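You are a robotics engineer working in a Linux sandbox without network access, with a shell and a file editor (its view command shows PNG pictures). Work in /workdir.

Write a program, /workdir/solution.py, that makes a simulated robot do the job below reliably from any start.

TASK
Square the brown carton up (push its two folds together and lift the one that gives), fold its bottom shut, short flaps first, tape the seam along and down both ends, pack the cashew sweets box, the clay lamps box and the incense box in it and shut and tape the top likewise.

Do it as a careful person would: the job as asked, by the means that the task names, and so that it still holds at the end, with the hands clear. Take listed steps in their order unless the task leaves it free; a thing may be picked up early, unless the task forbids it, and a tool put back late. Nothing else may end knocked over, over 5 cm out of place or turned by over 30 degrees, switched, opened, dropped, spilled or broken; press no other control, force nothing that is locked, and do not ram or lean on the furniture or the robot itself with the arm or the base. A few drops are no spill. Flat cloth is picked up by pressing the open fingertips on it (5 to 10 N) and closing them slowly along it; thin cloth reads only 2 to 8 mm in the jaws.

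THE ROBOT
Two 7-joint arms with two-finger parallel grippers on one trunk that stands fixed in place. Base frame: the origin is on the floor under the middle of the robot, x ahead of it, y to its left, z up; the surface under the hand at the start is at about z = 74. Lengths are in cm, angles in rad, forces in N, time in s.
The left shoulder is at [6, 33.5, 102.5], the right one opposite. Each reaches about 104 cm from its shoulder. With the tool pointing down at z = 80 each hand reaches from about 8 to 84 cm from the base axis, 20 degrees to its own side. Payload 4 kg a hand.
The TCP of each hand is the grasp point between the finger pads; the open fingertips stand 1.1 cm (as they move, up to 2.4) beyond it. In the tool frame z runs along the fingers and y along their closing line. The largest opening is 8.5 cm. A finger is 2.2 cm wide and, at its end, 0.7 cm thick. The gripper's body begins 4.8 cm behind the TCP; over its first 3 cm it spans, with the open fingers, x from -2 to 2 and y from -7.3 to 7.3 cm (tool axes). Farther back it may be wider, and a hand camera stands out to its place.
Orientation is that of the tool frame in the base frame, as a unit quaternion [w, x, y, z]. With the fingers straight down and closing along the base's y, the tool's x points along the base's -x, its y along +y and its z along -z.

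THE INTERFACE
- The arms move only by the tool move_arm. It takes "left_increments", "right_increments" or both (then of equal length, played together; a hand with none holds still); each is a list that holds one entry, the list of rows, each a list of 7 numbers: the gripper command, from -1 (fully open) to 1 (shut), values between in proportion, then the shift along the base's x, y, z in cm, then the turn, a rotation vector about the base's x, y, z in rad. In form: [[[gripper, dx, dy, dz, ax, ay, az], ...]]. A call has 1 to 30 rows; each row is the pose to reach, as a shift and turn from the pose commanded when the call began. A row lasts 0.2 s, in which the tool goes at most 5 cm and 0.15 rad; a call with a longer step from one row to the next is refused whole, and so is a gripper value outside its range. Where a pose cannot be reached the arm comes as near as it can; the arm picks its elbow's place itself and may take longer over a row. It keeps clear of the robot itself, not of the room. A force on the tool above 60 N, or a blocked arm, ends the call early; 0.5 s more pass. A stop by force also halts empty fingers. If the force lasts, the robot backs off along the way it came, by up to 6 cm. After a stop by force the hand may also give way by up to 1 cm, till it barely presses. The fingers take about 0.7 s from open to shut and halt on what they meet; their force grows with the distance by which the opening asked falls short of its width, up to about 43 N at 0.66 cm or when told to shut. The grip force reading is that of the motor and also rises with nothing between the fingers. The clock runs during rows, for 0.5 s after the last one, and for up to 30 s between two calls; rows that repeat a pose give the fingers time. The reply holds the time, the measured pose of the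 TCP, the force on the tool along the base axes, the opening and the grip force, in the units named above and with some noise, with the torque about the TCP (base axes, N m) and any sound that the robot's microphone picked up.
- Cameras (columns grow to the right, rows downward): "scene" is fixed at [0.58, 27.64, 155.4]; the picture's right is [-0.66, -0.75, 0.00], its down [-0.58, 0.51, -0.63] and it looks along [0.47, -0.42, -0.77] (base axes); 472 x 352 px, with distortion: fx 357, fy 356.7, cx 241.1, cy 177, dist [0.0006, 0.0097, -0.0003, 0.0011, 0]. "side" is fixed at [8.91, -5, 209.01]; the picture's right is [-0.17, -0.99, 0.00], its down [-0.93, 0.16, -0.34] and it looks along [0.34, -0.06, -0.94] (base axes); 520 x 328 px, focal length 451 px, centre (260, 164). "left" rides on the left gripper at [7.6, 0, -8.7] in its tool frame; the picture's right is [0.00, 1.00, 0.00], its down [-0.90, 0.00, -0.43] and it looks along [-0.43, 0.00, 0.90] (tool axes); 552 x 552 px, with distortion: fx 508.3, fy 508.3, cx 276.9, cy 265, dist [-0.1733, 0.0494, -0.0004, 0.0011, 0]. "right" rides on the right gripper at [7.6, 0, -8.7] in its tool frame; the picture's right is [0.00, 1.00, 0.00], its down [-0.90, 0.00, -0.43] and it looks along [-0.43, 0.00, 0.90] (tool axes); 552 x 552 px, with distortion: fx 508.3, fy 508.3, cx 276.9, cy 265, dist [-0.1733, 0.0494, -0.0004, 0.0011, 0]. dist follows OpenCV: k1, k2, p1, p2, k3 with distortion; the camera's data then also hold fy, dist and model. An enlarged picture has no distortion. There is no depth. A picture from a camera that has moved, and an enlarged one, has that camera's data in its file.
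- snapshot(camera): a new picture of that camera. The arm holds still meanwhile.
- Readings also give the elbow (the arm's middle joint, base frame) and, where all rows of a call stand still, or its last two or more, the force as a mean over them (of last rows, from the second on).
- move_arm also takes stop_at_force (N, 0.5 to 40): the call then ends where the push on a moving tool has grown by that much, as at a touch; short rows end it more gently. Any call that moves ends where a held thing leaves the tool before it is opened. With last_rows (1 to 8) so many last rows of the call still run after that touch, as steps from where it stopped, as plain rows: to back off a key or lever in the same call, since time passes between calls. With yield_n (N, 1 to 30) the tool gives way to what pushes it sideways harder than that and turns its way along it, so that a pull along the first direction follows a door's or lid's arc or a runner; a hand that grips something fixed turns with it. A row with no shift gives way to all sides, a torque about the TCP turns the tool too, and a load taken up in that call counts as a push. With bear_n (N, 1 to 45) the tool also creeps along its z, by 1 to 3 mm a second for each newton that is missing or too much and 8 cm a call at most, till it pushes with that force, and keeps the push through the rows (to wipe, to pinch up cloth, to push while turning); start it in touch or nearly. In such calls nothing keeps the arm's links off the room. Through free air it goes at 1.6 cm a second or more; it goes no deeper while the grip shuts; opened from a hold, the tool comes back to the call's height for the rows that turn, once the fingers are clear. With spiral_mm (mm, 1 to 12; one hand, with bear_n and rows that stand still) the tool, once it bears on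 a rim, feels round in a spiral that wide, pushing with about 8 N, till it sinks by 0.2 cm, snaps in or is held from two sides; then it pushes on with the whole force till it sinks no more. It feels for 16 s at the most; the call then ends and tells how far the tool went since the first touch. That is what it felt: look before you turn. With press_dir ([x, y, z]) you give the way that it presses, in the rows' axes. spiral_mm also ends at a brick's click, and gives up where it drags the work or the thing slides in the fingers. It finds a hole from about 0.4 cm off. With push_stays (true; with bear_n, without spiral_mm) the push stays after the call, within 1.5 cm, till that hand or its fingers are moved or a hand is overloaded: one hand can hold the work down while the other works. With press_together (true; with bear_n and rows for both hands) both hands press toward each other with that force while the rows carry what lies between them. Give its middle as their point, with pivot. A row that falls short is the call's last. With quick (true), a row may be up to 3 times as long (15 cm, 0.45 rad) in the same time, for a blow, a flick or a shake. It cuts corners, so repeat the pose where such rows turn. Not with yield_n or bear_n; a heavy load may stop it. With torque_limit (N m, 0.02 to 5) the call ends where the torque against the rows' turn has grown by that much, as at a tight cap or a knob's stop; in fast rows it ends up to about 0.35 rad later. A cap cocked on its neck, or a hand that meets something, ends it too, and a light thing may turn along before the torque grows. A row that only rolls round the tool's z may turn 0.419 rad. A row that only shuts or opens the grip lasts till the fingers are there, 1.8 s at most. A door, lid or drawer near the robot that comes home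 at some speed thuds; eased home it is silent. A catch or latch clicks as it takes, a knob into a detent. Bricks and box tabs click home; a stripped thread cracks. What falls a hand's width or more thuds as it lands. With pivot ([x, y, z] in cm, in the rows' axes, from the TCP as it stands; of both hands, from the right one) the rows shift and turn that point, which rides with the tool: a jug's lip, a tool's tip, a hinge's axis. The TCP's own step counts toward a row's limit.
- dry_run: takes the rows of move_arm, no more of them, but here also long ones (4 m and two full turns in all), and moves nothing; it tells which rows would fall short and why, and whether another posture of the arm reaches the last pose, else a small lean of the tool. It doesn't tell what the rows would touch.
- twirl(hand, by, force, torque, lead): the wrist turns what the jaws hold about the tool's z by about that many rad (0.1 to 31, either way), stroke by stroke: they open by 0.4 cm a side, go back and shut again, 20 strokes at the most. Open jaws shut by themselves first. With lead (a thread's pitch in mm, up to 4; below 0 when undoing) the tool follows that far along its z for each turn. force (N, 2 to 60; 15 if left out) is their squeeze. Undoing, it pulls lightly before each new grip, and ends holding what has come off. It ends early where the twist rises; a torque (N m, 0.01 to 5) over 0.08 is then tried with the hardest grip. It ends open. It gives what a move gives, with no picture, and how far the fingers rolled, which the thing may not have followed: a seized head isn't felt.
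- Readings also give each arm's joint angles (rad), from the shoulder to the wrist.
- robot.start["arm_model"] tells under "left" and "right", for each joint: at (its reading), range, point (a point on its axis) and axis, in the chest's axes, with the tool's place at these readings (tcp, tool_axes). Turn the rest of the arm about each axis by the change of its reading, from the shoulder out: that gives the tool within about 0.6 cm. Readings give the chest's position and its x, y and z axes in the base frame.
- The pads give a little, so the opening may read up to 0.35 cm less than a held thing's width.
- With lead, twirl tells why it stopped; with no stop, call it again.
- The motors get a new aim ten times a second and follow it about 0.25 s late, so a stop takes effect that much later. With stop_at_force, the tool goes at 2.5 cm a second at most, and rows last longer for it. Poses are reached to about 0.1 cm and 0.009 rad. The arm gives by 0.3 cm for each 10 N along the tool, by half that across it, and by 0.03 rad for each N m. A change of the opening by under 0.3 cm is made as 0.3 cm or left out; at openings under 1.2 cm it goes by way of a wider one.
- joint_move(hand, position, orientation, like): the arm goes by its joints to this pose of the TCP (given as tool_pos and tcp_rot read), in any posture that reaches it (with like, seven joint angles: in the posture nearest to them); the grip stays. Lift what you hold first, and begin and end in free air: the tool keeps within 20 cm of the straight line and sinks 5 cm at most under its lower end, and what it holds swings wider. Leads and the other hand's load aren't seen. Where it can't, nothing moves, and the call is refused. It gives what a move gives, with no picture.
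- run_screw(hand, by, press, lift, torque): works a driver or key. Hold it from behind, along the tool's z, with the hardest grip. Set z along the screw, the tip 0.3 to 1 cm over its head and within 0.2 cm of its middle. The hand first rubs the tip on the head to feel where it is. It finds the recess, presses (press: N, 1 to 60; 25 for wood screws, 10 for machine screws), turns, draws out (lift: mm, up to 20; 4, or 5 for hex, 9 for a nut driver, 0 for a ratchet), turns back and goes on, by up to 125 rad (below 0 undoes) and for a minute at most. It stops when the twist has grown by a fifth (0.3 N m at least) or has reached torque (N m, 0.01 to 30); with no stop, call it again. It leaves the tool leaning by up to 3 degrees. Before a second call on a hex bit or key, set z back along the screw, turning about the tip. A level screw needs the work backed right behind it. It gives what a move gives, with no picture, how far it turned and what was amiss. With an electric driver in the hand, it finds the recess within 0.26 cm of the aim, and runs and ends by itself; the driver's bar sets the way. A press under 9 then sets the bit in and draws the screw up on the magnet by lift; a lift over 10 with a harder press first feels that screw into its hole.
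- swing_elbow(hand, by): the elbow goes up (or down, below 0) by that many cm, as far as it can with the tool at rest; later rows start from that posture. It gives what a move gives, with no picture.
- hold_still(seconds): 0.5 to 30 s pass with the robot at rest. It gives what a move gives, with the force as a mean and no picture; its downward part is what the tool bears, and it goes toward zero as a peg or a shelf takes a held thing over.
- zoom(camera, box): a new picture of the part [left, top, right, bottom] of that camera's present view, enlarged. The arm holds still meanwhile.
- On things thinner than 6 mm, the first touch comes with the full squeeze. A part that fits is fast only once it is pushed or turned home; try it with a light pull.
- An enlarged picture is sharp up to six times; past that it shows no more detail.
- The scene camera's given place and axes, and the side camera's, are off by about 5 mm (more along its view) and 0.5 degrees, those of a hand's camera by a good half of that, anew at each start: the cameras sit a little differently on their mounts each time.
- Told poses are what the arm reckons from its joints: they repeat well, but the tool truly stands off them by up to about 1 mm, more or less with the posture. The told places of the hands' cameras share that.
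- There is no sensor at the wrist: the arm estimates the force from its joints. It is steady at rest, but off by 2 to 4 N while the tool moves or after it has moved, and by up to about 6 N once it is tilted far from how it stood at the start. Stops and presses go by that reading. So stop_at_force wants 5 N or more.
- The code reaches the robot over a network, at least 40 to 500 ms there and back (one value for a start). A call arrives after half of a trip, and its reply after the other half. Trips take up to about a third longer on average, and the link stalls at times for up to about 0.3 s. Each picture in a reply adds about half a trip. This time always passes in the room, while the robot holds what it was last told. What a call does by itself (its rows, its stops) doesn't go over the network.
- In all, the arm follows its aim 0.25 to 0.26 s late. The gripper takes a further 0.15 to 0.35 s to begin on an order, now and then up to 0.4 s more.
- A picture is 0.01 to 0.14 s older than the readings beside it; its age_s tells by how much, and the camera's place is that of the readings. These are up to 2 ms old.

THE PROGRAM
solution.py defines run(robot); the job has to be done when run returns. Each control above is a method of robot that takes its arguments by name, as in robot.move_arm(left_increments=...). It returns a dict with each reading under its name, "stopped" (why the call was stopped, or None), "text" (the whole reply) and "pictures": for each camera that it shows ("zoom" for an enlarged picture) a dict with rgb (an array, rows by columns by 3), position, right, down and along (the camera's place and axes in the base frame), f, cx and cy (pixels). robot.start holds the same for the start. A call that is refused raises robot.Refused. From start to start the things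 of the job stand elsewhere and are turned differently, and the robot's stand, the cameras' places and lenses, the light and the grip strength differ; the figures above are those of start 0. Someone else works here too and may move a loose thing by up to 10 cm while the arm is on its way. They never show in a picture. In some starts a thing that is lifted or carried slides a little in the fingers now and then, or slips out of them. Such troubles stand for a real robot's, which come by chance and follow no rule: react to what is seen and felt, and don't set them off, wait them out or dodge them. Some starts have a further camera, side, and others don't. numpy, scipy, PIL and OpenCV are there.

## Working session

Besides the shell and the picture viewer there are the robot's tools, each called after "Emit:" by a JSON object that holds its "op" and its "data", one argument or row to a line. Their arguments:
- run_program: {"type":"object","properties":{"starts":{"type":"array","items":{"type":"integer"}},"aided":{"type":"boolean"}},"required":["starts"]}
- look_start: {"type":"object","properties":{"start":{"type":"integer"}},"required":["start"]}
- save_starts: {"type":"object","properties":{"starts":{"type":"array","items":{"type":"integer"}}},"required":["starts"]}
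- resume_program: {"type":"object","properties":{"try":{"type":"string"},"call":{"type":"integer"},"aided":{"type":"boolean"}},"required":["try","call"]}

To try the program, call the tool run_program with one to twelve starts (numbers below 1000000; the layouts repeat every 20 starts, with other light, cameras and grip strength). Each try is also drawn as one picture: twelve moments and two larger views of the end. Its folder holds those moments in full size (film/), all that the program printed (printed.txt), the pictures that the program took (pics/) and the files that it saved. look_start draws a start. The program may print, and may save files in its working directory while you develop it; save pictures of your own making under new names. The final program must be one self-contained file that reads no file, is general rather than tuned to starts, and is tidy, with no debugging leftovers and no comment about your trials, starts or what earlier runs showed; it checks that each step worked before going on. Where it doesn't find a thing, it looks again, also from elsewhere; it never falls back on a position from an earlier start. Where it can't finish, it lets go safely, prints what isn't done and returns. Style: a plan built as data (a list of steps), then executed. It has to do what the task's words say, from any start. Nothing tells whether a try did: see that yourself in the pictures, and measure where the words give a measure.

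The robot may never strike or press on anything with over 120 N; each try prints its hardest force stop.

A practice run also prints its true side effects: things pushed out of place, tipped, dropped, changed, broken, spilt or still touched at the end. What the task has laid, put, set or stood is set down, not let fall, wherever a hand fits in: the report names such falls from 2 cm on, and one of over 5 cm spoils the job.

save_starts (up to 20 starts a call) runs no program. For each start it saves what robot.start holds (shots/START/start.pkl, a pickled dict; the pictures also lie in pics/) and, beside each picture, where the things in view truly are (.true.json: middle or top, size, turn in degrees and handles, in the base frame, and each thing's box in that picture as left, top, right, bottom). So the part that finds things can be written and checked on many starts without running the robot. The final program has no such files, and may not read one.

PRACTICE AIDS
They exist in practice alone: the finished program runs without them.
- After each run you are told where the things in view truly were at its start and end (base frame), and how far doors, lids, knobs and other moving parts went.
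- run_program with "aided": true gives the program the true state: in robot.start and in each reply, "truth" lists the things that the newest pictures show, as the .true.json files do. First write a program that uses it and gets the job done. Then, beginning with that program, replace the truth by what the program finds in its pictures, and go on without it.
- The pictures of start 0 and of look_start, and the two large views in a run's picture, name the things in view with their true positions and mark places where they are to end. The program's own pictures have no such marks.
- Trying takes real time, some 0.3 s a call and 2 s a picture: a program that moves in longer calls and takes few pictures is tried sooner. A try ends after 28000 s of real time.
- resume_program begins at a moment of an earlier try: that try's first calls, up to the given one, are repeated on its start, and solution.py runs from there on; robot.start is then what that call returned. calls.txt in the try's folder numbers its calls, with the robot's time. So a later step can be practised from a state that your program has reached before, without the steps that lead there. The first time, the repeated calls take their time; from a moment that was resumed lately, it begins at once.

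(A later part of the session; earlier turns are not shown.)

View /workdir/runs/077_start124/film.png

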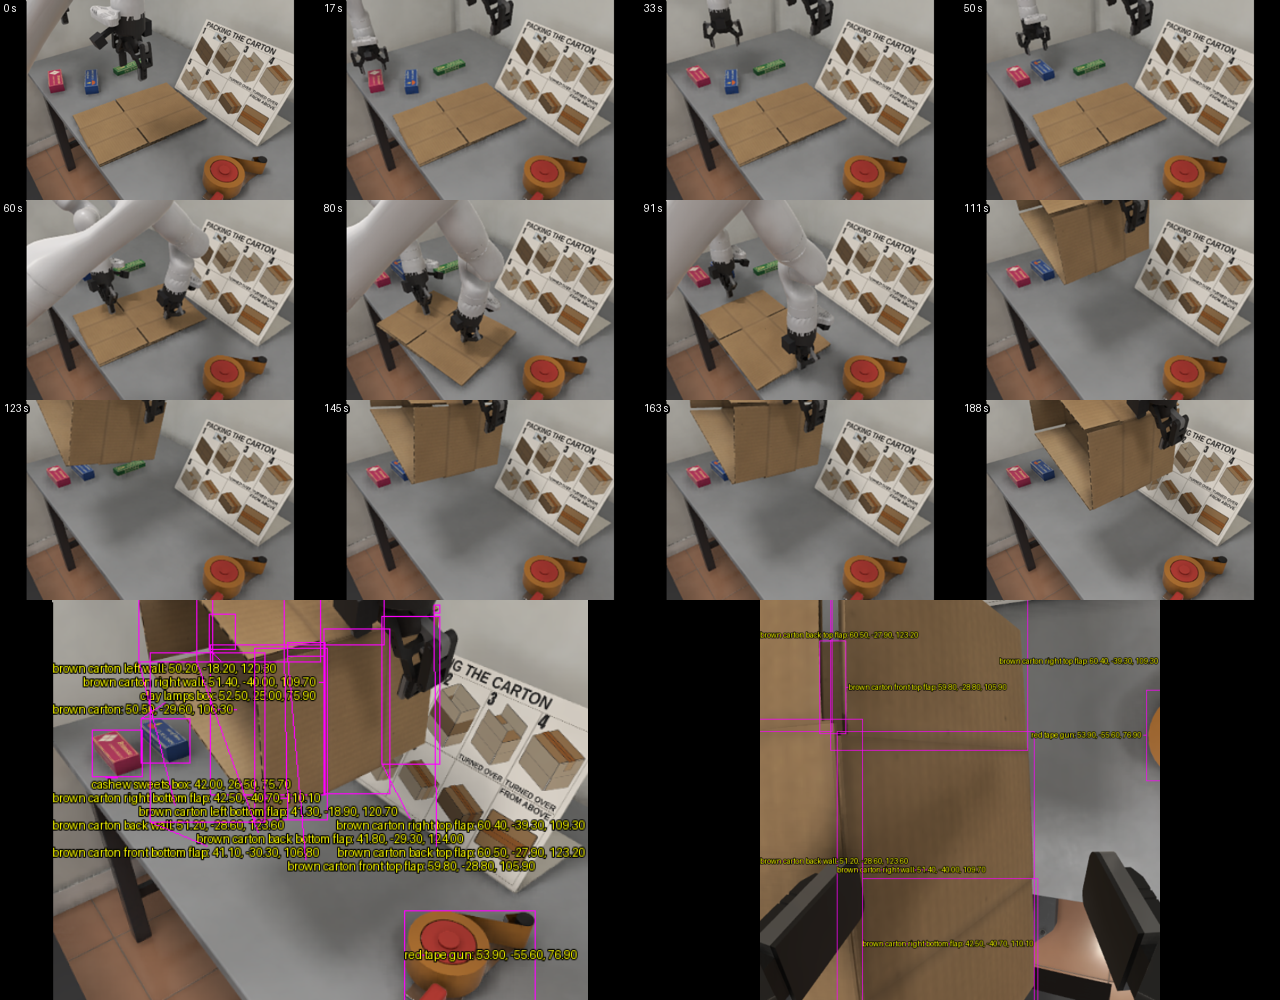

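```bash
cd /workdir && ls runs/077_start124 runs/077_start124/pics | head -80; cut -c1-220 runs/077_start124/calls.txt | head -130
```

```text
runs/077_start124:
calls.txt
film
film.png
pics
printed.txt
solution.py

runs/077_start124/pics:
000_left.json
000_left.png
000_right.json
000_right.png
000_scene.json
000_scene.png
000_side.json
000_side.png
003_left.json
003_left.png
005_left.json
005_left.png
006_right.json
006_right.png
008_left.json
008_left.png
009_right.json
009_right.png
012_left.json
012_left.png
016_left.json
016_left.png
025_left.json
025_left.png
028_left.json
028_left.png
039_left.json
039_left.png
042_left.json
042_left.png
043_right.json
043_right.png
054_left.json
054_left.png
055_right.json
055_right.png
056_left.json
056_left.png
057_right.json
057_right.png
066_left.json
066_left.png
067_right.json
067_right.png
081_left.json
081_left.png
082_right.json
082_right.png
083_left.json
083_left.png
085_right.json
085_right.png
087_left.json
087_left.png
088_right.json
088_right.png
090_left.json
090_left.png
091_right.json
091_right.png
093_left.json
093_left.png
094_right.json
094_right.png
097_left.json
097_left.png
098_right.json
098_right.png
099_left.json
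099_left.png
100_right.json
1 5.4 s move_arm
2 5.6 s snapshot
3 7.2 s move_arm
4 7.3 s snapshot
5 7.6 s snapshot
6 10.2 s move_arm
7 10.4 s snapshot
8 10.7 s snapshot
9 15.1 s move_arm
10 15.3 s snapshot
11 17.1 s move_arm
12 19.2 s move_arm
13 19.4 s snapshot
14 21.3 s move_arm
15 23.5 s move_arm
16 25.7 s move_arm
17 27.0 s move_arm
18 28.1 s move_arm
19 33.0 s move_arm
20 33.2 s snapshot
21 34.8 s move_arm
22 36.9 s move_arm
23 37.1 s snapshot
24 38.5 s move_arm
25 44.1 s move_arm
26 46.3 s move_arm
27 47.6 s move_arm
28 48.8 s move_arm
29 50.0 s swing_elbow
30 53.1 s move_arm
31 53.2 s snapshot
32 55.1 s move_arm
33 55.3 s snapshot
34 55.6 s snapshot
35 58.6 s move_arm
36 60.2 s move_arm
37 61.6 s move_arm
38 68.3 s move_arm
39 70.4 s move_arm
40 71.7 s move_arm
41 74.2 s move_arm
42 74.3 s snapshot
43 74.7 s snapshot
44 75.0 s snapshot
45 75.3 s snapshot
46 78.1 s move_arm
47 79.7 s move_arm
48 81.2 s move_arm
49 83.6 s move_arm
50 84.9 s move_arm
51 87.5 s move_arm
52 87.6 s snapshot
53 87.9 s snapshot
54 90.8 s move_arm
55 92.8 s move_arm
56 94.7 s move_arm
57 95.8 s move_arm
58 97.3 s move_arm
59 98.3 s move_arm
60 99.4 s move_arm
61 105.3 s move_arm
62 108.6 s move_arm
63 110.1 s move_arm
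64 110.2 s snapshot
65 110.5 s snapshot
66 110.9 s snapshot
67 111.2 s snapshot
68 112.5 s move_arm
69 112.7 s snapshot
70 113.0 s snapshot
71 114.4 s move_arm
72 114.5 s snapshot
73 114.8 s snapshot
74 116.6 s move_arm
75 116.7 s snapshot
76 117.0 s snapshot
77 118.6 s move_arm
78 118.8 s snapshot
79 119.1 s snapshot
80 119.4 s snapshot
81 119.7 s snapshot
82 121.0 s move_arm
83 121.2 s snapshot
84 121.5 s snapshot
85 122.9 s move_arm
86 123.1 s snapshot
87 123.4 s snapshot
88 125.0 s move_arm
89 125.2 s snapshot
90 125.5 s snapshot
91 126.5 s move_arm
92 128.0 s move_arm
93 128.1 s snapshot
94 128.4 s snapshot
95 128.8 s snapshot
96 129.1 s snapshot
97 130.5 s move_arm
98 130.7 s snapshot
99 131.0 s snapshot
100 132.2 s move_arm
101 132.4 s snapshot
102 132.7 s snapshot
103 134.4 s move_arm
104 134.6 s snapshot
105 134.9 s snapshot
106 136.5 s move_arm
107 136.7 s snapshot
108 137.0 s snapshot
109 137.3 s snapshot
110 137.6 s snapshot
111 138.9 s move_arm
112 139.0 s snapshot
113 139.3 s snapshot
114 140.6 s move_arm
115 140.7 s snapshot
116 141.0 s snapshot
117 142.7 s move_arm
118 142.8 s snapshot
119 143.1 s snapshot
120 144.2 s move_arm
121 145.4 s move_arm
122 145.6 s snapshot
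123 145.9 s snapshot
124 146.2 s snapshot
125 146.6 s snapshot
126 147.8 s move_arm
127 148.0 s snapshot
128 148.3 s snapshot
129 149.5 s move_arm
130 149.7 s snapshot
```

```bash
cd /workdir && cat dev/src/f_carton.py
```

```text
# ---------------------------------------------------------------- the carton

SQUEEZE, PINCH = 18.0, 0.4
OVERFOLD = 131.0      # the walls spring back to square from about here


def flat_site(job):
    return Place(job.site.x, job.site.y + END - FOLD)


def lay_straight(job):
    """Slide the flat carton to the work site under two fingertips."""
    arms = job.arms
    job.see_flat_carton()
    start = job.carton
    goal = replace(flat_site(job), turn=start.turn - np.clip(start.turn, -90, 90))
    spot = 10 * rot(Z, -(start.turn + goal.turn) / 2) @ Y

    def on(place, side, height):
        return Place(*place.world(side * spot)[:2]).aim(height * Z, rot(X, -side * 15) @ DOWN)

    arms.move_both(FAST, lambda side: [on(start, side, 10), on(start, side, 2.2)])
    for hand in SIDES:
        if not arms.touch(**{hand: -2.5 * Z}):
            raise Trouble("the fingertips do not meet the flat carton")
    heights = {side: arms.pose(hand).tip[2] - TABLE - 7 / DOWN_STIFFNESS for hand, side in SIDES.items()}
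    arms.move_both(STEADY / 2, lambda side: [on(place, side, heights[side])
                                             for place in [start, start] + start.way_to(goal) + [goal]])
    arms.move_both(STEADY, lambda side: [on(goal, side, 6)])
    job.carton = goal


def lies_straight(job):
    job.see_flat_carton()
    return job.carton.distance(flat_site(job)) < 1.8 and abs(job.carton.turn) < 4


def square_up(job):
    """Push the two folds together, lift the right one and swing it over past square."""
    arms, flat = job.arms, job.carton
    leftward = flat.axes[:, 1]
    arms.move_both(FAST, lambda side: [flat.aim(vec(0, side * (FOLD + 1.7), height), DOWN) for height in (12, 1.8)])
    for hand in SIDES:
        if not arms.touch(**{hand: -2.6 * Z}) or arms.pose(hand).tip[2] > TABLE + 0.3:
            raise Trouble("the fingertips do not reach the table beside the folds")
    arms.shift(SLOW, left=-0.2 * Z, right=0.3 * Z + leftward)
    for _ in range(6):
        missing = SQUEEZE + arms.force("right") @ leftward
        if missing < 3:
            break
        arms.shift(CREEP, right=missing / SIDE_STIFFNESS * leftward)
    else:
        raise Trouble("the folds are not between the hands")
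    holds = {hand: (flat.local(arms.pose(hand).tip), flat.local(arms.aims[hand].tip)) for hand in SIDES}

    def eased(hand, angle, preload):
        measured, aimed = holds[hand]
        return aimed + np.interp(angle, [24, 40], [0, 1]) * (measured + preload - aimed)

    def pushing(angle):
        """The right fingers lean out at first, since the fold gives to a push on its lower edge."""
        preload = vec(0, np.interp(angle, [90, 115], [0.45, 0.15]), np.interp(angle, [50, 100], [-0.1, -0.45]))
        swing = END_WALL * (rot(X, -angle) - rot(X, -2)) @ -Y
        lean, contact = rot(X, np.interp(angle, [5, 16, 24, 50], [0, 30, 30, 0])), vec(0, 0.7, 0.4)
        return flat.aim(eased("right", angle, preload) + swing + contact - lean @ contact, lean @ DOWN)

    def stopping(angle, away=np.zeros(3)):
        share = np.interp(angle, [32, 76], [0, 1])
        lean = rot(Z, -share * np.interp(flat.x, [38, 48], [25, 0])) @ rot(X, -50 * share)
        return flat.aim(eased("left", angle, -0.35 * Y) + 0.6 * share * Z + away, lean @ DOWN)

    def swing_up(speed, angles):
        arms.move(speed, left=[stopping(angle) for angle in angles], right=[pushing(angle) for angle in angles])

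    swing_up(SLOW, sweep(2, 40, 1.5))
    if not 1 < -arms.force("right") @ leftward < SQUEEZE + 3:
        raise Trouble("the right fold does not give")
    swing_up(STEADY, sweep(40, 100, 4))
    arms.move(left=[stopping(70, 3 * Y + Z), stopping(50, 9 * Y + 10 * Z), stopping(35, 14 * Y + 22 * Z)])
    arms.move(STEADY, right=[pushing(angle) for angle in sweep(100, OVERFOLD, 3)])
    arms.wait(8)
    arms.move(STEADY, right=[pushing(angle).shifted(np.interp(angle, [110, OVERFOLD], [0.8, 0]) * Z)
                             for angle in sweep(OVERFOLD, 70, 4)])
    arms.shift(FAST, right=8 * Z - 3 * leftward)
    job.carton = Place(*flat.world((FOLD - END) * Y)[:2], flat.turn)


def is_square(job):
    job.see_carton((TUBE, UNFOLDED))
    return abs(job.skew) < 8


def clamp(job, hold, leftward):
    """Bring both hands in on two opposite walls; hold(side, gap) gives their aims. Gives the gap reached."""
    arms, gap = job.arms, -0.5
    for _ in range(3):
        arms.move_both(SLOW, lambda side: [hold(side, gap)])
        if abs(arms.squeeze(leftward) - 10) < 3:
            return gap
        gap -= (10 - arms.squeeze(leftward)) / SIDE_STIFFNESS
    raise Trouble("the carton is not between the hands")


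def tumble(job, posture, way):
    """Hold the carton by its short walls and roll it a quarter turn, away from the robot or toward it."""
    arms, start = job.arms, job.carton
    back = np.interp(start.x, [38, 51], [-15, -50])
    first = back if way > 0 else back + 90
    offset = 1.3 * X if posture == UPRIGHT else np.zeros(3)

    def hold(side, gap, height=job.posture.waist, angle=0.0, pitch=None):
        share, pitch = angle / 90, pitch or first + way * angle
        place = Place(*((1 - share) * vec(start.x, start.y, start.turn) + share * vec(job.site.x, job.site.y, 0)))
        tip = rot(Y, way * angle) @ offset + vec(0, side * (END + 0.7 + gap), height)
        return place.aim(tip, rot(Y, pitch) @ outward(side, 55), 4.0)

    arms.move_both(FAST, lambda side: [hold(side, 6, 26, 0, 10), hold(side, 2)])
    gap = clamp(job, hold, start.axes[:, 1])
    high = np.hypot(TUBE.depth, TUBE.waist) + 1.2
    arms.move_both(STEADY, lambda side: [hold(side, gap, high, angle) for angle in [0, *sweep(0, 90, 6)]]
                   + [hold(side, gap, posture.waist + 1.0, 90)])
    arms.touch(5.0, left=-1.8 * Z, right=-1.8 * Z)
    arms.shift(SLOW, left=2 * Y, right=-2 * Y)
    arms.move_both(FAST, lambda side: [hold(side, 6, 26, 90, 10)])
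    job.carton = job.site


def rests(job, state):
    job.see_carton(state)
    return (job.posture, job.flaps) == state and job.carton.distance(job.site) < 6 and abs(job.carton.turn) < 12


def press_down(job, aim, force):
    """Bring the left fingertips down on the carton's top and bear on it."""
    arms = job.arms
    arms.move(SLOW, left=[aim.shifted(-0.3 * Z)])
    for _ in range(6):
        missing = force - arms.force("left")[2]
        if abs(missing) < 4:
            return
        arms.shift(CREEP, left=-missing / DOWN_STIFFNESS * Z)
    raise Trouble("the left hand finds no top to bear on")


def fold_flaps(job):
    """Fold both short flaps, keep them down with the left hand, then fold and crease the long ones."""
    arms, carton = job.arms, job.carton

    def on_flap(out, fold, radius, off):
        along, face = flap_axes(out, fold)
        return job.posture.waist * Z + hinge(out) + radius * along + off * face

    def straddling(fold, radius=6.0, away=np.zeros(3)):
        tip = on_flap(Y, fold, radius, 0.3) + vec(-1.5, -OPEN / 2, 0) + away
        return carton.aim(tip, rot(Y, -13) @ DOWN, OPEN)

    def pushing(side, out, fold, away=np.zeros(3)):
        axes = outward(side, 32)
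        off = CARD / 2 + abs(flap_axes(out, fold)[1] @ axes[:, :2]) @ (0.95, 0.7)
        tip = on_flap(out, fold, 6.5, off) + (3.5 * side - 5.5) * Y if out[0] else on_flap(out, fold, 5.5, off)
        return carton.aim(tip + away, axes)

    def pinching(fold, opening, back=0.0):
        """A push on one long flap alone would shift the carton, so the first is turned by its edge."""
        axes = rot(Y, -fold) @ outward(-1, 72)
        return carton.aim(on_flap(X, fold, 5.4, 0) - (END - 3.4) * Y - back * axes[:, 2], axes, opening)

    edge = END - OPEN / 2
    arms.move(left=[straddling(0, away=3 * Y + 8 * Z), straddling(0, away=2 * Y)],
              right=[pushing(-1, -Y, 0, 8 * Z - 5 * Y), pushing(-1, -Y, 0, -2 * Y)])
    folds = [0, *sweep(0, 88, 7)]
    arms.move(STEADY, left=[straddling(fold) for fold in folds] + [straddling(88), straddling(88, edge)],
              right=[pushing(-1, -Y, fold) for fold in folds + [100]])
    arms.move(SLOW, left=[straddling(95, edge)])
    arms.move(right=[pushing(-1, -Y, 100, 6 * Z - 9 * Y), pinching(0, 4, 7), pinching(0, 4)])
    arms.grip("right", PINCH)
    arms.move(STEADY, right=[pinching(fold, PINCH) for fold in sweep(0, 68, 4)])
    arms.move(STEADY, left=[straddling(95, edge, vec(-1.5, 0, 6))])
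    arms.move(left=[straddling(95, edge, vec(-2, 0, 12)), pushing(1, -X, 0, 6 * Z - 2 * X), pushing(1, -X, 0, -2 * X)])
    arms.move(STEADY, left=[pushing(1, -X, fold) for fold in [0, *sweep(0, 88, 6)]])
    press_down(job, pushing(1, -X, 90), 14)
    arms.move(STEADY, right=[pinching(fold, 2) for fold in sweep(68, 35)] + [pinching(35, 2, 6)])
    arms.move(right=[pushing(-1, X, 20, vec(2, -6, 2)), pushing(-1, X, 20, X)])
    arms.move(STEADY, right=[pushing(-1, X, fold) for fold in sweep(20, 92, 6)])
    arms.wait(4)
    arms.move_both(STEADY, lambda side: [pushing(side, -side * X, fold) for fold in sweep(90, 30, 10)]
                   + [pushing(side, -side * X, 30, 5 * Z + side * 3 * Y)])


def flaps_are_folded(job):
    job.see_carton((job.posture, TENTED))
    return min(job.folds) > 30


def swivel(job, to_tape):
    """Hold the carton by its long walls and turn it to the taping site, or back to the work site."""
    arms, start = job.arms, job.carton
    goal = job.tape_site if to_tape else job.site

    def hold(side, gap, lift=0.0, place=start):
        tip = vec(-side * (FLANK + 1.15 + gap), 0, job.posture.waist + 1.0 + lift)
        return place.aim(tip, rot(Y, -side * 12) @ rot(X, -side * 20) @ DOWN, 6.0)

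    arms.move_both(FAST, lambda side: [hold(side, 2.5, 14), hold(side, 2)])
    gap = clamp(job, hold, -start.axes[:, 0])
    arms.move_both(STEADY, lambda side: [hold(side, gap, 0.9, place) for place in [start] + start.way_to(goal)])
    arms.move_both(SLOW, lambda side: [hold(side, gap, 0, goal)] * 2 + [hold(side, 2, 0, goal)])
    arms.move_both(FAST, lambda side: [hold(side, 2.5, 14, goal)])
    job.carton = goal


def is_ready_to_tape(job):
    return flaps_are_folded(job) and job.carton.distance(job.tape_site) < 2.5 \
        and abs(job.carton.turn - job.tape_site.turn) < 5
```

```bash
cd /workdir && cat dev/src/h_plan.py; cat dev/src/c_arms.py
```

```text
# ---------------------------------------------------------------- the plan

@dataclass(frozen=True)
class Step:
    name: str
    act: Callable
    worked: Callable
    tries: int = 3
    back: int = 0    # how many steps to go back when the tries are used up
    retreat: Callable = back_off


def shutting(end, posture):
    return [
        Step(f"fold the {end} flaps, short ones first", fold_flaps, flaps_are_folded),
        Step(f"turn the {end} seam to the tape gun", partial(swivel, to_tape=True), is_ready_to_tape),
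        Step(f"take the tape gun for the {end}", take_gun, gun_is_ready, tries=5),
        Step(f"tape the {end} seam", tape_seam, seam_is_taped, tries=1, back=1, retreat=withdraw_gun),
        Step(f"put the tape gun back after the {end}", return_gun, gun_is_back, tries=5),
        Step(f"turn the taped {end} straight", partial(swivel, to_tape=False),
             partial(rests, state=(posture, CLOSED))),
        Step(f"check the ends of the {end} tape", see_tape_ends, ends_are_taped, tries=1, back=5),
    ]


def tumbling(name, posture, way):
    return Step(name, partial(tumble, posture=posture, way=way), partial(rests, state=(posture, UNFOLDED)))


def packing(name, slot):
    return Step(f"pack the {name}", partial(pack, name=name, slot=slot), partial(is_packed, name=name), tries=5)


MOST_SETBACKS = 2
PLAN = [
    Step("find the things", survey, lambda job: job.tape_site is not None),
    Step("clear the work site", clear_site, site_is_clear, tries=6),
    Step("lay the flat carton straight", lay_straight, lies_straight, tries=4),
    Step("square the carton up", square_up, is_square, tries=1, back=1),
    tumbling("stand it bottom up", BOTTOM_UP, 1),
    *shutting("bottom", BOTTOM_UP),
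    tumbling("lay it on its side", ON_ITS_SIDE, -1),
    tumbling("stand it upright", UPRIGHT, -1),
    packing("cashew sweets box", -4.2),
    Step("slide it aside", partial(slide_aside, name="cashew sweets box"), partial(is_aside, name="cashew sweets box")),
    packing("clay lamps box", 4.6),
    packing("incense box", -1.8),
    *shutting("top", UPRIGHT),
]


def attempt(job, step, action):
    """Run an action; gives its result and whether it went without trouble."""
    try:
        return action(job), True
    except (Trouble, job.robot.Refused) as trouble:
        print(f"{step.name}: {trouble}")
        return False, False


def carry_out(job, step):
    for _ in range(step.tries):
        if not attempt(job, step, step.act)[1]:
            attempt(job, step, step.retreat)
        if attempt(job, step, step.worked)[0]:
            return True
    return False


def give_up(job, steps):
    if job.arms.holding["right"]:
        attempt(job, steps[0], return_gun)
    attempt(job, steps[0], back_off)
    print("Not done: " + "; ".join(step.name for step in steps))


def run(robot):
    job, number, setbacks = Job(robot), 0, Counter()
    while number < len(PLAN):
        step = PLAN[number]
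        if carry_out(job, step):
            number += 1
        elif step.back and setbacks[number] < MOST_SETBACKS:
            print(f"{step.name}: it has not worked, so it is done again")
            setbacks[number] += 1
            number -= step.back
        else:
            give_up(job, PLAN[number:])
            return
    print("The carton is packed and taped.")
# ---------------------------------------------------------------- moving

FAST, STEADY, SLOW, CREEP = 23.0, 11.0, 4.0, 1.6    # cm a second
ROW_TIME, ROW_TURN, MOST_ROWS = 0.2, 0.14, 30
SIDE_STIFFNESS, DOWN_STIFFNESS = 15.0, 22.0         # N for each cm that a hand is held back
EASY_JOINTS = (0.0, 0.5, 0.0, 1.4, 0.0, 1.3, 0.0)
LEFT_SHOULDER = vec(6, 33.5, 102.5)
UPPER_ARM, FOREARM, HAND_LENGTH = 42.1, 31.4, 31.0
CLEAR_HEIGHT = 30.0
TOUCHED = "as much as was asked"


def to_wrist(hand, aim):
    return aim.at - HAND_LENGTH * aim.axes[:, 2] - LEFT_SHOULDER * (1, SIDES[hand], 1)


def overreach(hand, aim):
    """By how many cm a wrist is too near its shoulder or too far, or tens of degrees too bent or twisted."""
    line = to_wrist(hand, aim)
    distance = np.linalg.norm(line)
    dip = angle_of((distance ** 2 + FOREARM ** 2 - UPPER_ARM ** 2) / (2 * distance * FOREARM))
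    bend = angle_of(rot(unit(np.cross(Z, line)), dip) @ unit(line) @ aim.axes[:, 2])
    twist = angle_of(unit(line[:2]) @ unit(aim.axes[:2, 0]))
    return max(26.5 - distance, distance - 70, (bend - 95) / 10, (twist - 160) / 10)


class Chain:
    """An arm's joints, to foresee where its elbow goes."""

    def __init__(self, model, chest):
        self.zero, self.axes = vec(*model["at"]), np.array(model["axis"])
        self.points = np.array([*model["point"], model["tcp"]]) + chest
        self.tool_axes = np.transpose(model["tool_axes"])

    def posture(self, joints):
        """The places of the joints and the TCP, the joints' axes and the tool's."""
        turn, points, axes = np.eye(3), [self.points[0]], []
        turns = Rotation.from_rotvec((joints - self.zero)[:, None] * self.axes).as_matrix()
        for own, axis, link in zip(turns, self.axes, np.diff(self.points, axis=0)):
            turn = turn @ own
            points.append(points[-1] + turn @ link)
            axes.append(turn @ axis)
        return np.array(points), np.array(axes), turn @ self.tool_axes

    def reaching(self, joints, aim):
        """The nearest joint angles that put the tool at a nearby aim."""
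        for _ in range(2):
            points, axes, tool = self.posture(joints)
            slopes = np.hstack([np.cross(axes, points[7] - points[:7]) / 30, axes])
            error = np.r_[(aim.at - points[7]) / 30, turn_between(tool, aim.axes)]
            joints = joints + slopes @ np.linalg.solve(slopes.T @ slopes + 1e-4 * np.eye(6), error)
        return joints

    def elbow_astray(self, joints):
        """By how many degrees the elbow has swung too far from straight up; on the right it has more room."""
        shoulder, elbow, wrist = self.posture(joints)[0][[1, 3, 5]]
        side = unit(np.cross(Z, wrist - shoulder))
        swing = angle_of(side @ unit(np.cross(elbow - shoulder, wrist - shoulder)))
        return swing - np.interp(elbow[1], [-50, -35], [65, 26])


def is_wound(joints):
    return joints[5] < 0 or max(abs(joints[[0, 2, 4]])) > 2.0 or abs(joints[6]) > 3.0


class Arms:
    """Both arms, driven by absolute aims, with their elbows kept up and so off the room's walls."""

    def __init__(self, robot):
        self.robot, self.reading = robot, robot.start
        self.chains = {hand: Chain(robot.start["arm_model"][hand], robot.start["chest position"]) for hand in SIDES}
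        self.aims = {hand: self.pose(hand).opened(OPEN) for hand in SIDES}
        self.holding = dict.fromkeys(SIDES)
        self.sounds = []

    def joints(self, hand):
        return vec(*self.reading[hand + "_joint angles"])

    def pose(self, hand):
        axes = Rotation.from_quat(np.roll(self.reading[hand + "_tcp_rot"], -1)).as_matrix()
        return Aim(vec(*self.reading[hand + "_tool_pos"]), axes, self.reading[hand + "_width"])

    def force(self, hand):
        return vec(*self.reading[hand + "_contact_force"])

    def squeeze(self, leftward):
        """How hard the two hands press toward each other."""
        return (self.force("left") - self.force("right")) @ leftward / 2

    def is_at(self, hand, aim):
        return np.linalg.norm(aim.at - self.aims[hand].at) < 2.5 and not is_wound(self.joints(hand))

    def wait(self, seconds):
        self._note(self.robot.hold_still(seconds=seconds))

    def raise_elbow(self, hand):
        self._note(self.robot.swing_elbow(hand=hand, by=30))

    def move(self, speed=FAST, **ways):
        """Take the named hands through their lists of aims, together."""
        count = max(map(len, ways.values()))
        stages = [{hand: way[min(k, len(way) - 1)] for hand, way in ways.items()} for k in range(count)]
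        while stages:
            rows = self._rows(stages, speed)
            count = min(self._rows_with_elbow_up(hand, rows[:MOST_ROWS]) for hand in ways)
            stages = rows[self._play(rows[:count]):]

    def travel(self, **aims):
        """Go near these aims through free air; an arm whose wrist would end flipped or wound up goes by its joints."""
        if all(self.is_at(hand, aim) for hand, aim in aims.items()):
            return
        for hand, aim in aims.items():
            *_, joints = self._foreseen(hand, self._rows([{hand: aim}], FAST))
            if is_wound(joints):
                self._unwind(hand, aim.raised(CLEAR_HEIGHT))
        self.move(**{hand: [aim] for hand, aim in aims.items()})

    def move_both(self, speed, way):
        """The same, with each hand's aims given as a function of its side."""
        self.move(speed, **{hand: way(side) for hand, side in SIDES.items()})

    def shift(self, speed, **shifts):
        self.move(speed, **{hand: [self.aims[hand].shifted(by)] for hand, by in shifts.items()})

    def grip(self, hand, opening):
        self._play([{hand: self.aims[hand].opened(opening)}])

    def touch(self, force=7.0, **shifts):
        """Shift the named hands till one of them meets something; tells whether one did."""
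        goals = {hand: self.aims[hand].shifted(by) for hand, by in shifts.items()}
        length = max(np.linalg.norm(by) for by in shifts.values())
        self._play(self._rows([goals], max(2.5, length / 5)), stop_at_force=force)
        if TOUCHED not in (self.reading["stopped"] or ""):
            return False
        self.aims.update({hand: self.pose(hand).opened(goal.opening) for hand, goal in goals.items()})
        return True

    def _unwind(self, hand, aim):
        self.move(**{hand: [self.aims[hand].raised(CLEAR_HEIGHT)]})
        orientation = np.roll(Rotation.from_matrix(aim.axes).as_quat(), 1)
        try:
            self._note(self.robot.joint_move(hand=hand, position=aim.at.tolist(), orientation=orientation.tolist(),
                                             like=list(EASY_JOINTS)))
            self.aims[hand] = self.pose(hand).opened(self.aims[hand].opening)
        except self.robot.Refused:
            if self.joints(hand)[5] < 0:
                self._unflip(hand)

    def _unflip(self, hand):
        """Swing a wrist that is bent backward through its straight position, high above the table."""
        aim = self.aims[hand]
        self.move(**{hand: [aim.raised(2 * CLEAR_HEIGHT + HAND_LENGTH * aim.axes[2, 2])]})
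        for goal in (-0.2, 0.5):
            *inner, bend, roll = self.joints(hand)
            postures = [self.chains[hand].posture(vec(*inner, step, roll)) for step in sweep(bend, goal, 0.13)]
            self.move(**{hand: [Aim(points[7], axes, aim.opening) for points, _, axes in postures]})

    def _rows(self, stages, speed):
        rows, last = [], self.aims
        for stage in stages:
            legs = {hand: (aim.at - last[hand].at, turn_between(last[hand].axes, aim.axes))
                    for hand, aim in stage.items()}
            count = max(max(np.linalg.norm(shift) / (speed * ROW_TIME), np.linalg.norm(turn) / ROW_TURN, 1)
                        for shift, turn in legs.values())
            for part in sweep(0, 1, 1.001 / count):
                rows.append({hand: Aim(last[hand].at + part * shift,
                                       Rotation.from_rotvec(part * turn).as_matrix() @ last[hand].axes,
                                       stage[hand].opening) for hand, (shift, turn) in legs.items()})
            last = stage
        return rows

    def _rows_with_elbow_up(self, hand, rows):
        """Raise an elbow that has swung out; gives how many of the rows it then stays up for."""
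        chain = self.chains[hand]
        if chain.elbow_astray(self.joints(hand)) > -8:
            self.raise_elbow(hand)
        limit = max(0, chain.elbow_astray(self.joints(hand)) + 8)
        for count, joints in enumerate(self._foreseen(hand, rows)):
            if count > 1 and chain.elbow_astray(joints) > limit:
                return count
        return len(rows)

    def _foreseen(self, hand, rows):
        joints = self.joints(hand)
        for row in rows:
            joints = self.chains[hand].reaching(joints, row[hand])
            yield joints

    def _play(self, rows, **options):
        """Run rows as one call; gives how many of them are done."""
        for hand in rows[0]:
            start = self.aims[hand]
            options[hand + "_increments"] = [[
                [float(value) for value in (np.clip(1 - 2 * aim.opening / OPEN, -1, 1), *(aim.at - start.at),
                                            *turn_between(start.axes, aim.axes))]
                for aim in (row[hand] for row in rows)]]
        self._note(self.robot.move_arm(**options))
        self.aims.update(rows[-1])
        stop, text = self.reading["stopped"] or "", self.reading["text"]
        for hand, aim in self.aims.items():
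            if "now the measured one" in text or f"{hand} hand out of reach" in text:
                self.aims[hand] = self.pose(hand).opened(aim.opening)
        lost = re.search(r"row (\d+) \((\w+) hand\): the held thing left", text)
        if lost and self.holding[lost[2]]:
            thing, self.holding[lost[2]] = self.holding[lost[2]], None
            raise Trouble(f"the {thing} slipped out of the fingers")
        if lost:
            return int(lost[1]) - 1
        if stop and TOUCHED not in stop:
            raise Trouble(stop)
        for hand, aim in rows[-1].items():
            if np.linalg.norm(self.aims[hand].at - aim.at) > 2.0 and not stop:
                raise Trouble(f"the {hand} hand cannot reach")
        return len(rows)

    def _note(self, reading):
        self.reading = reading
        for line in re.findall(r"heard: (.*)", reading["text"]):
            self.sounds += re.findall(r"\w+", line)
```

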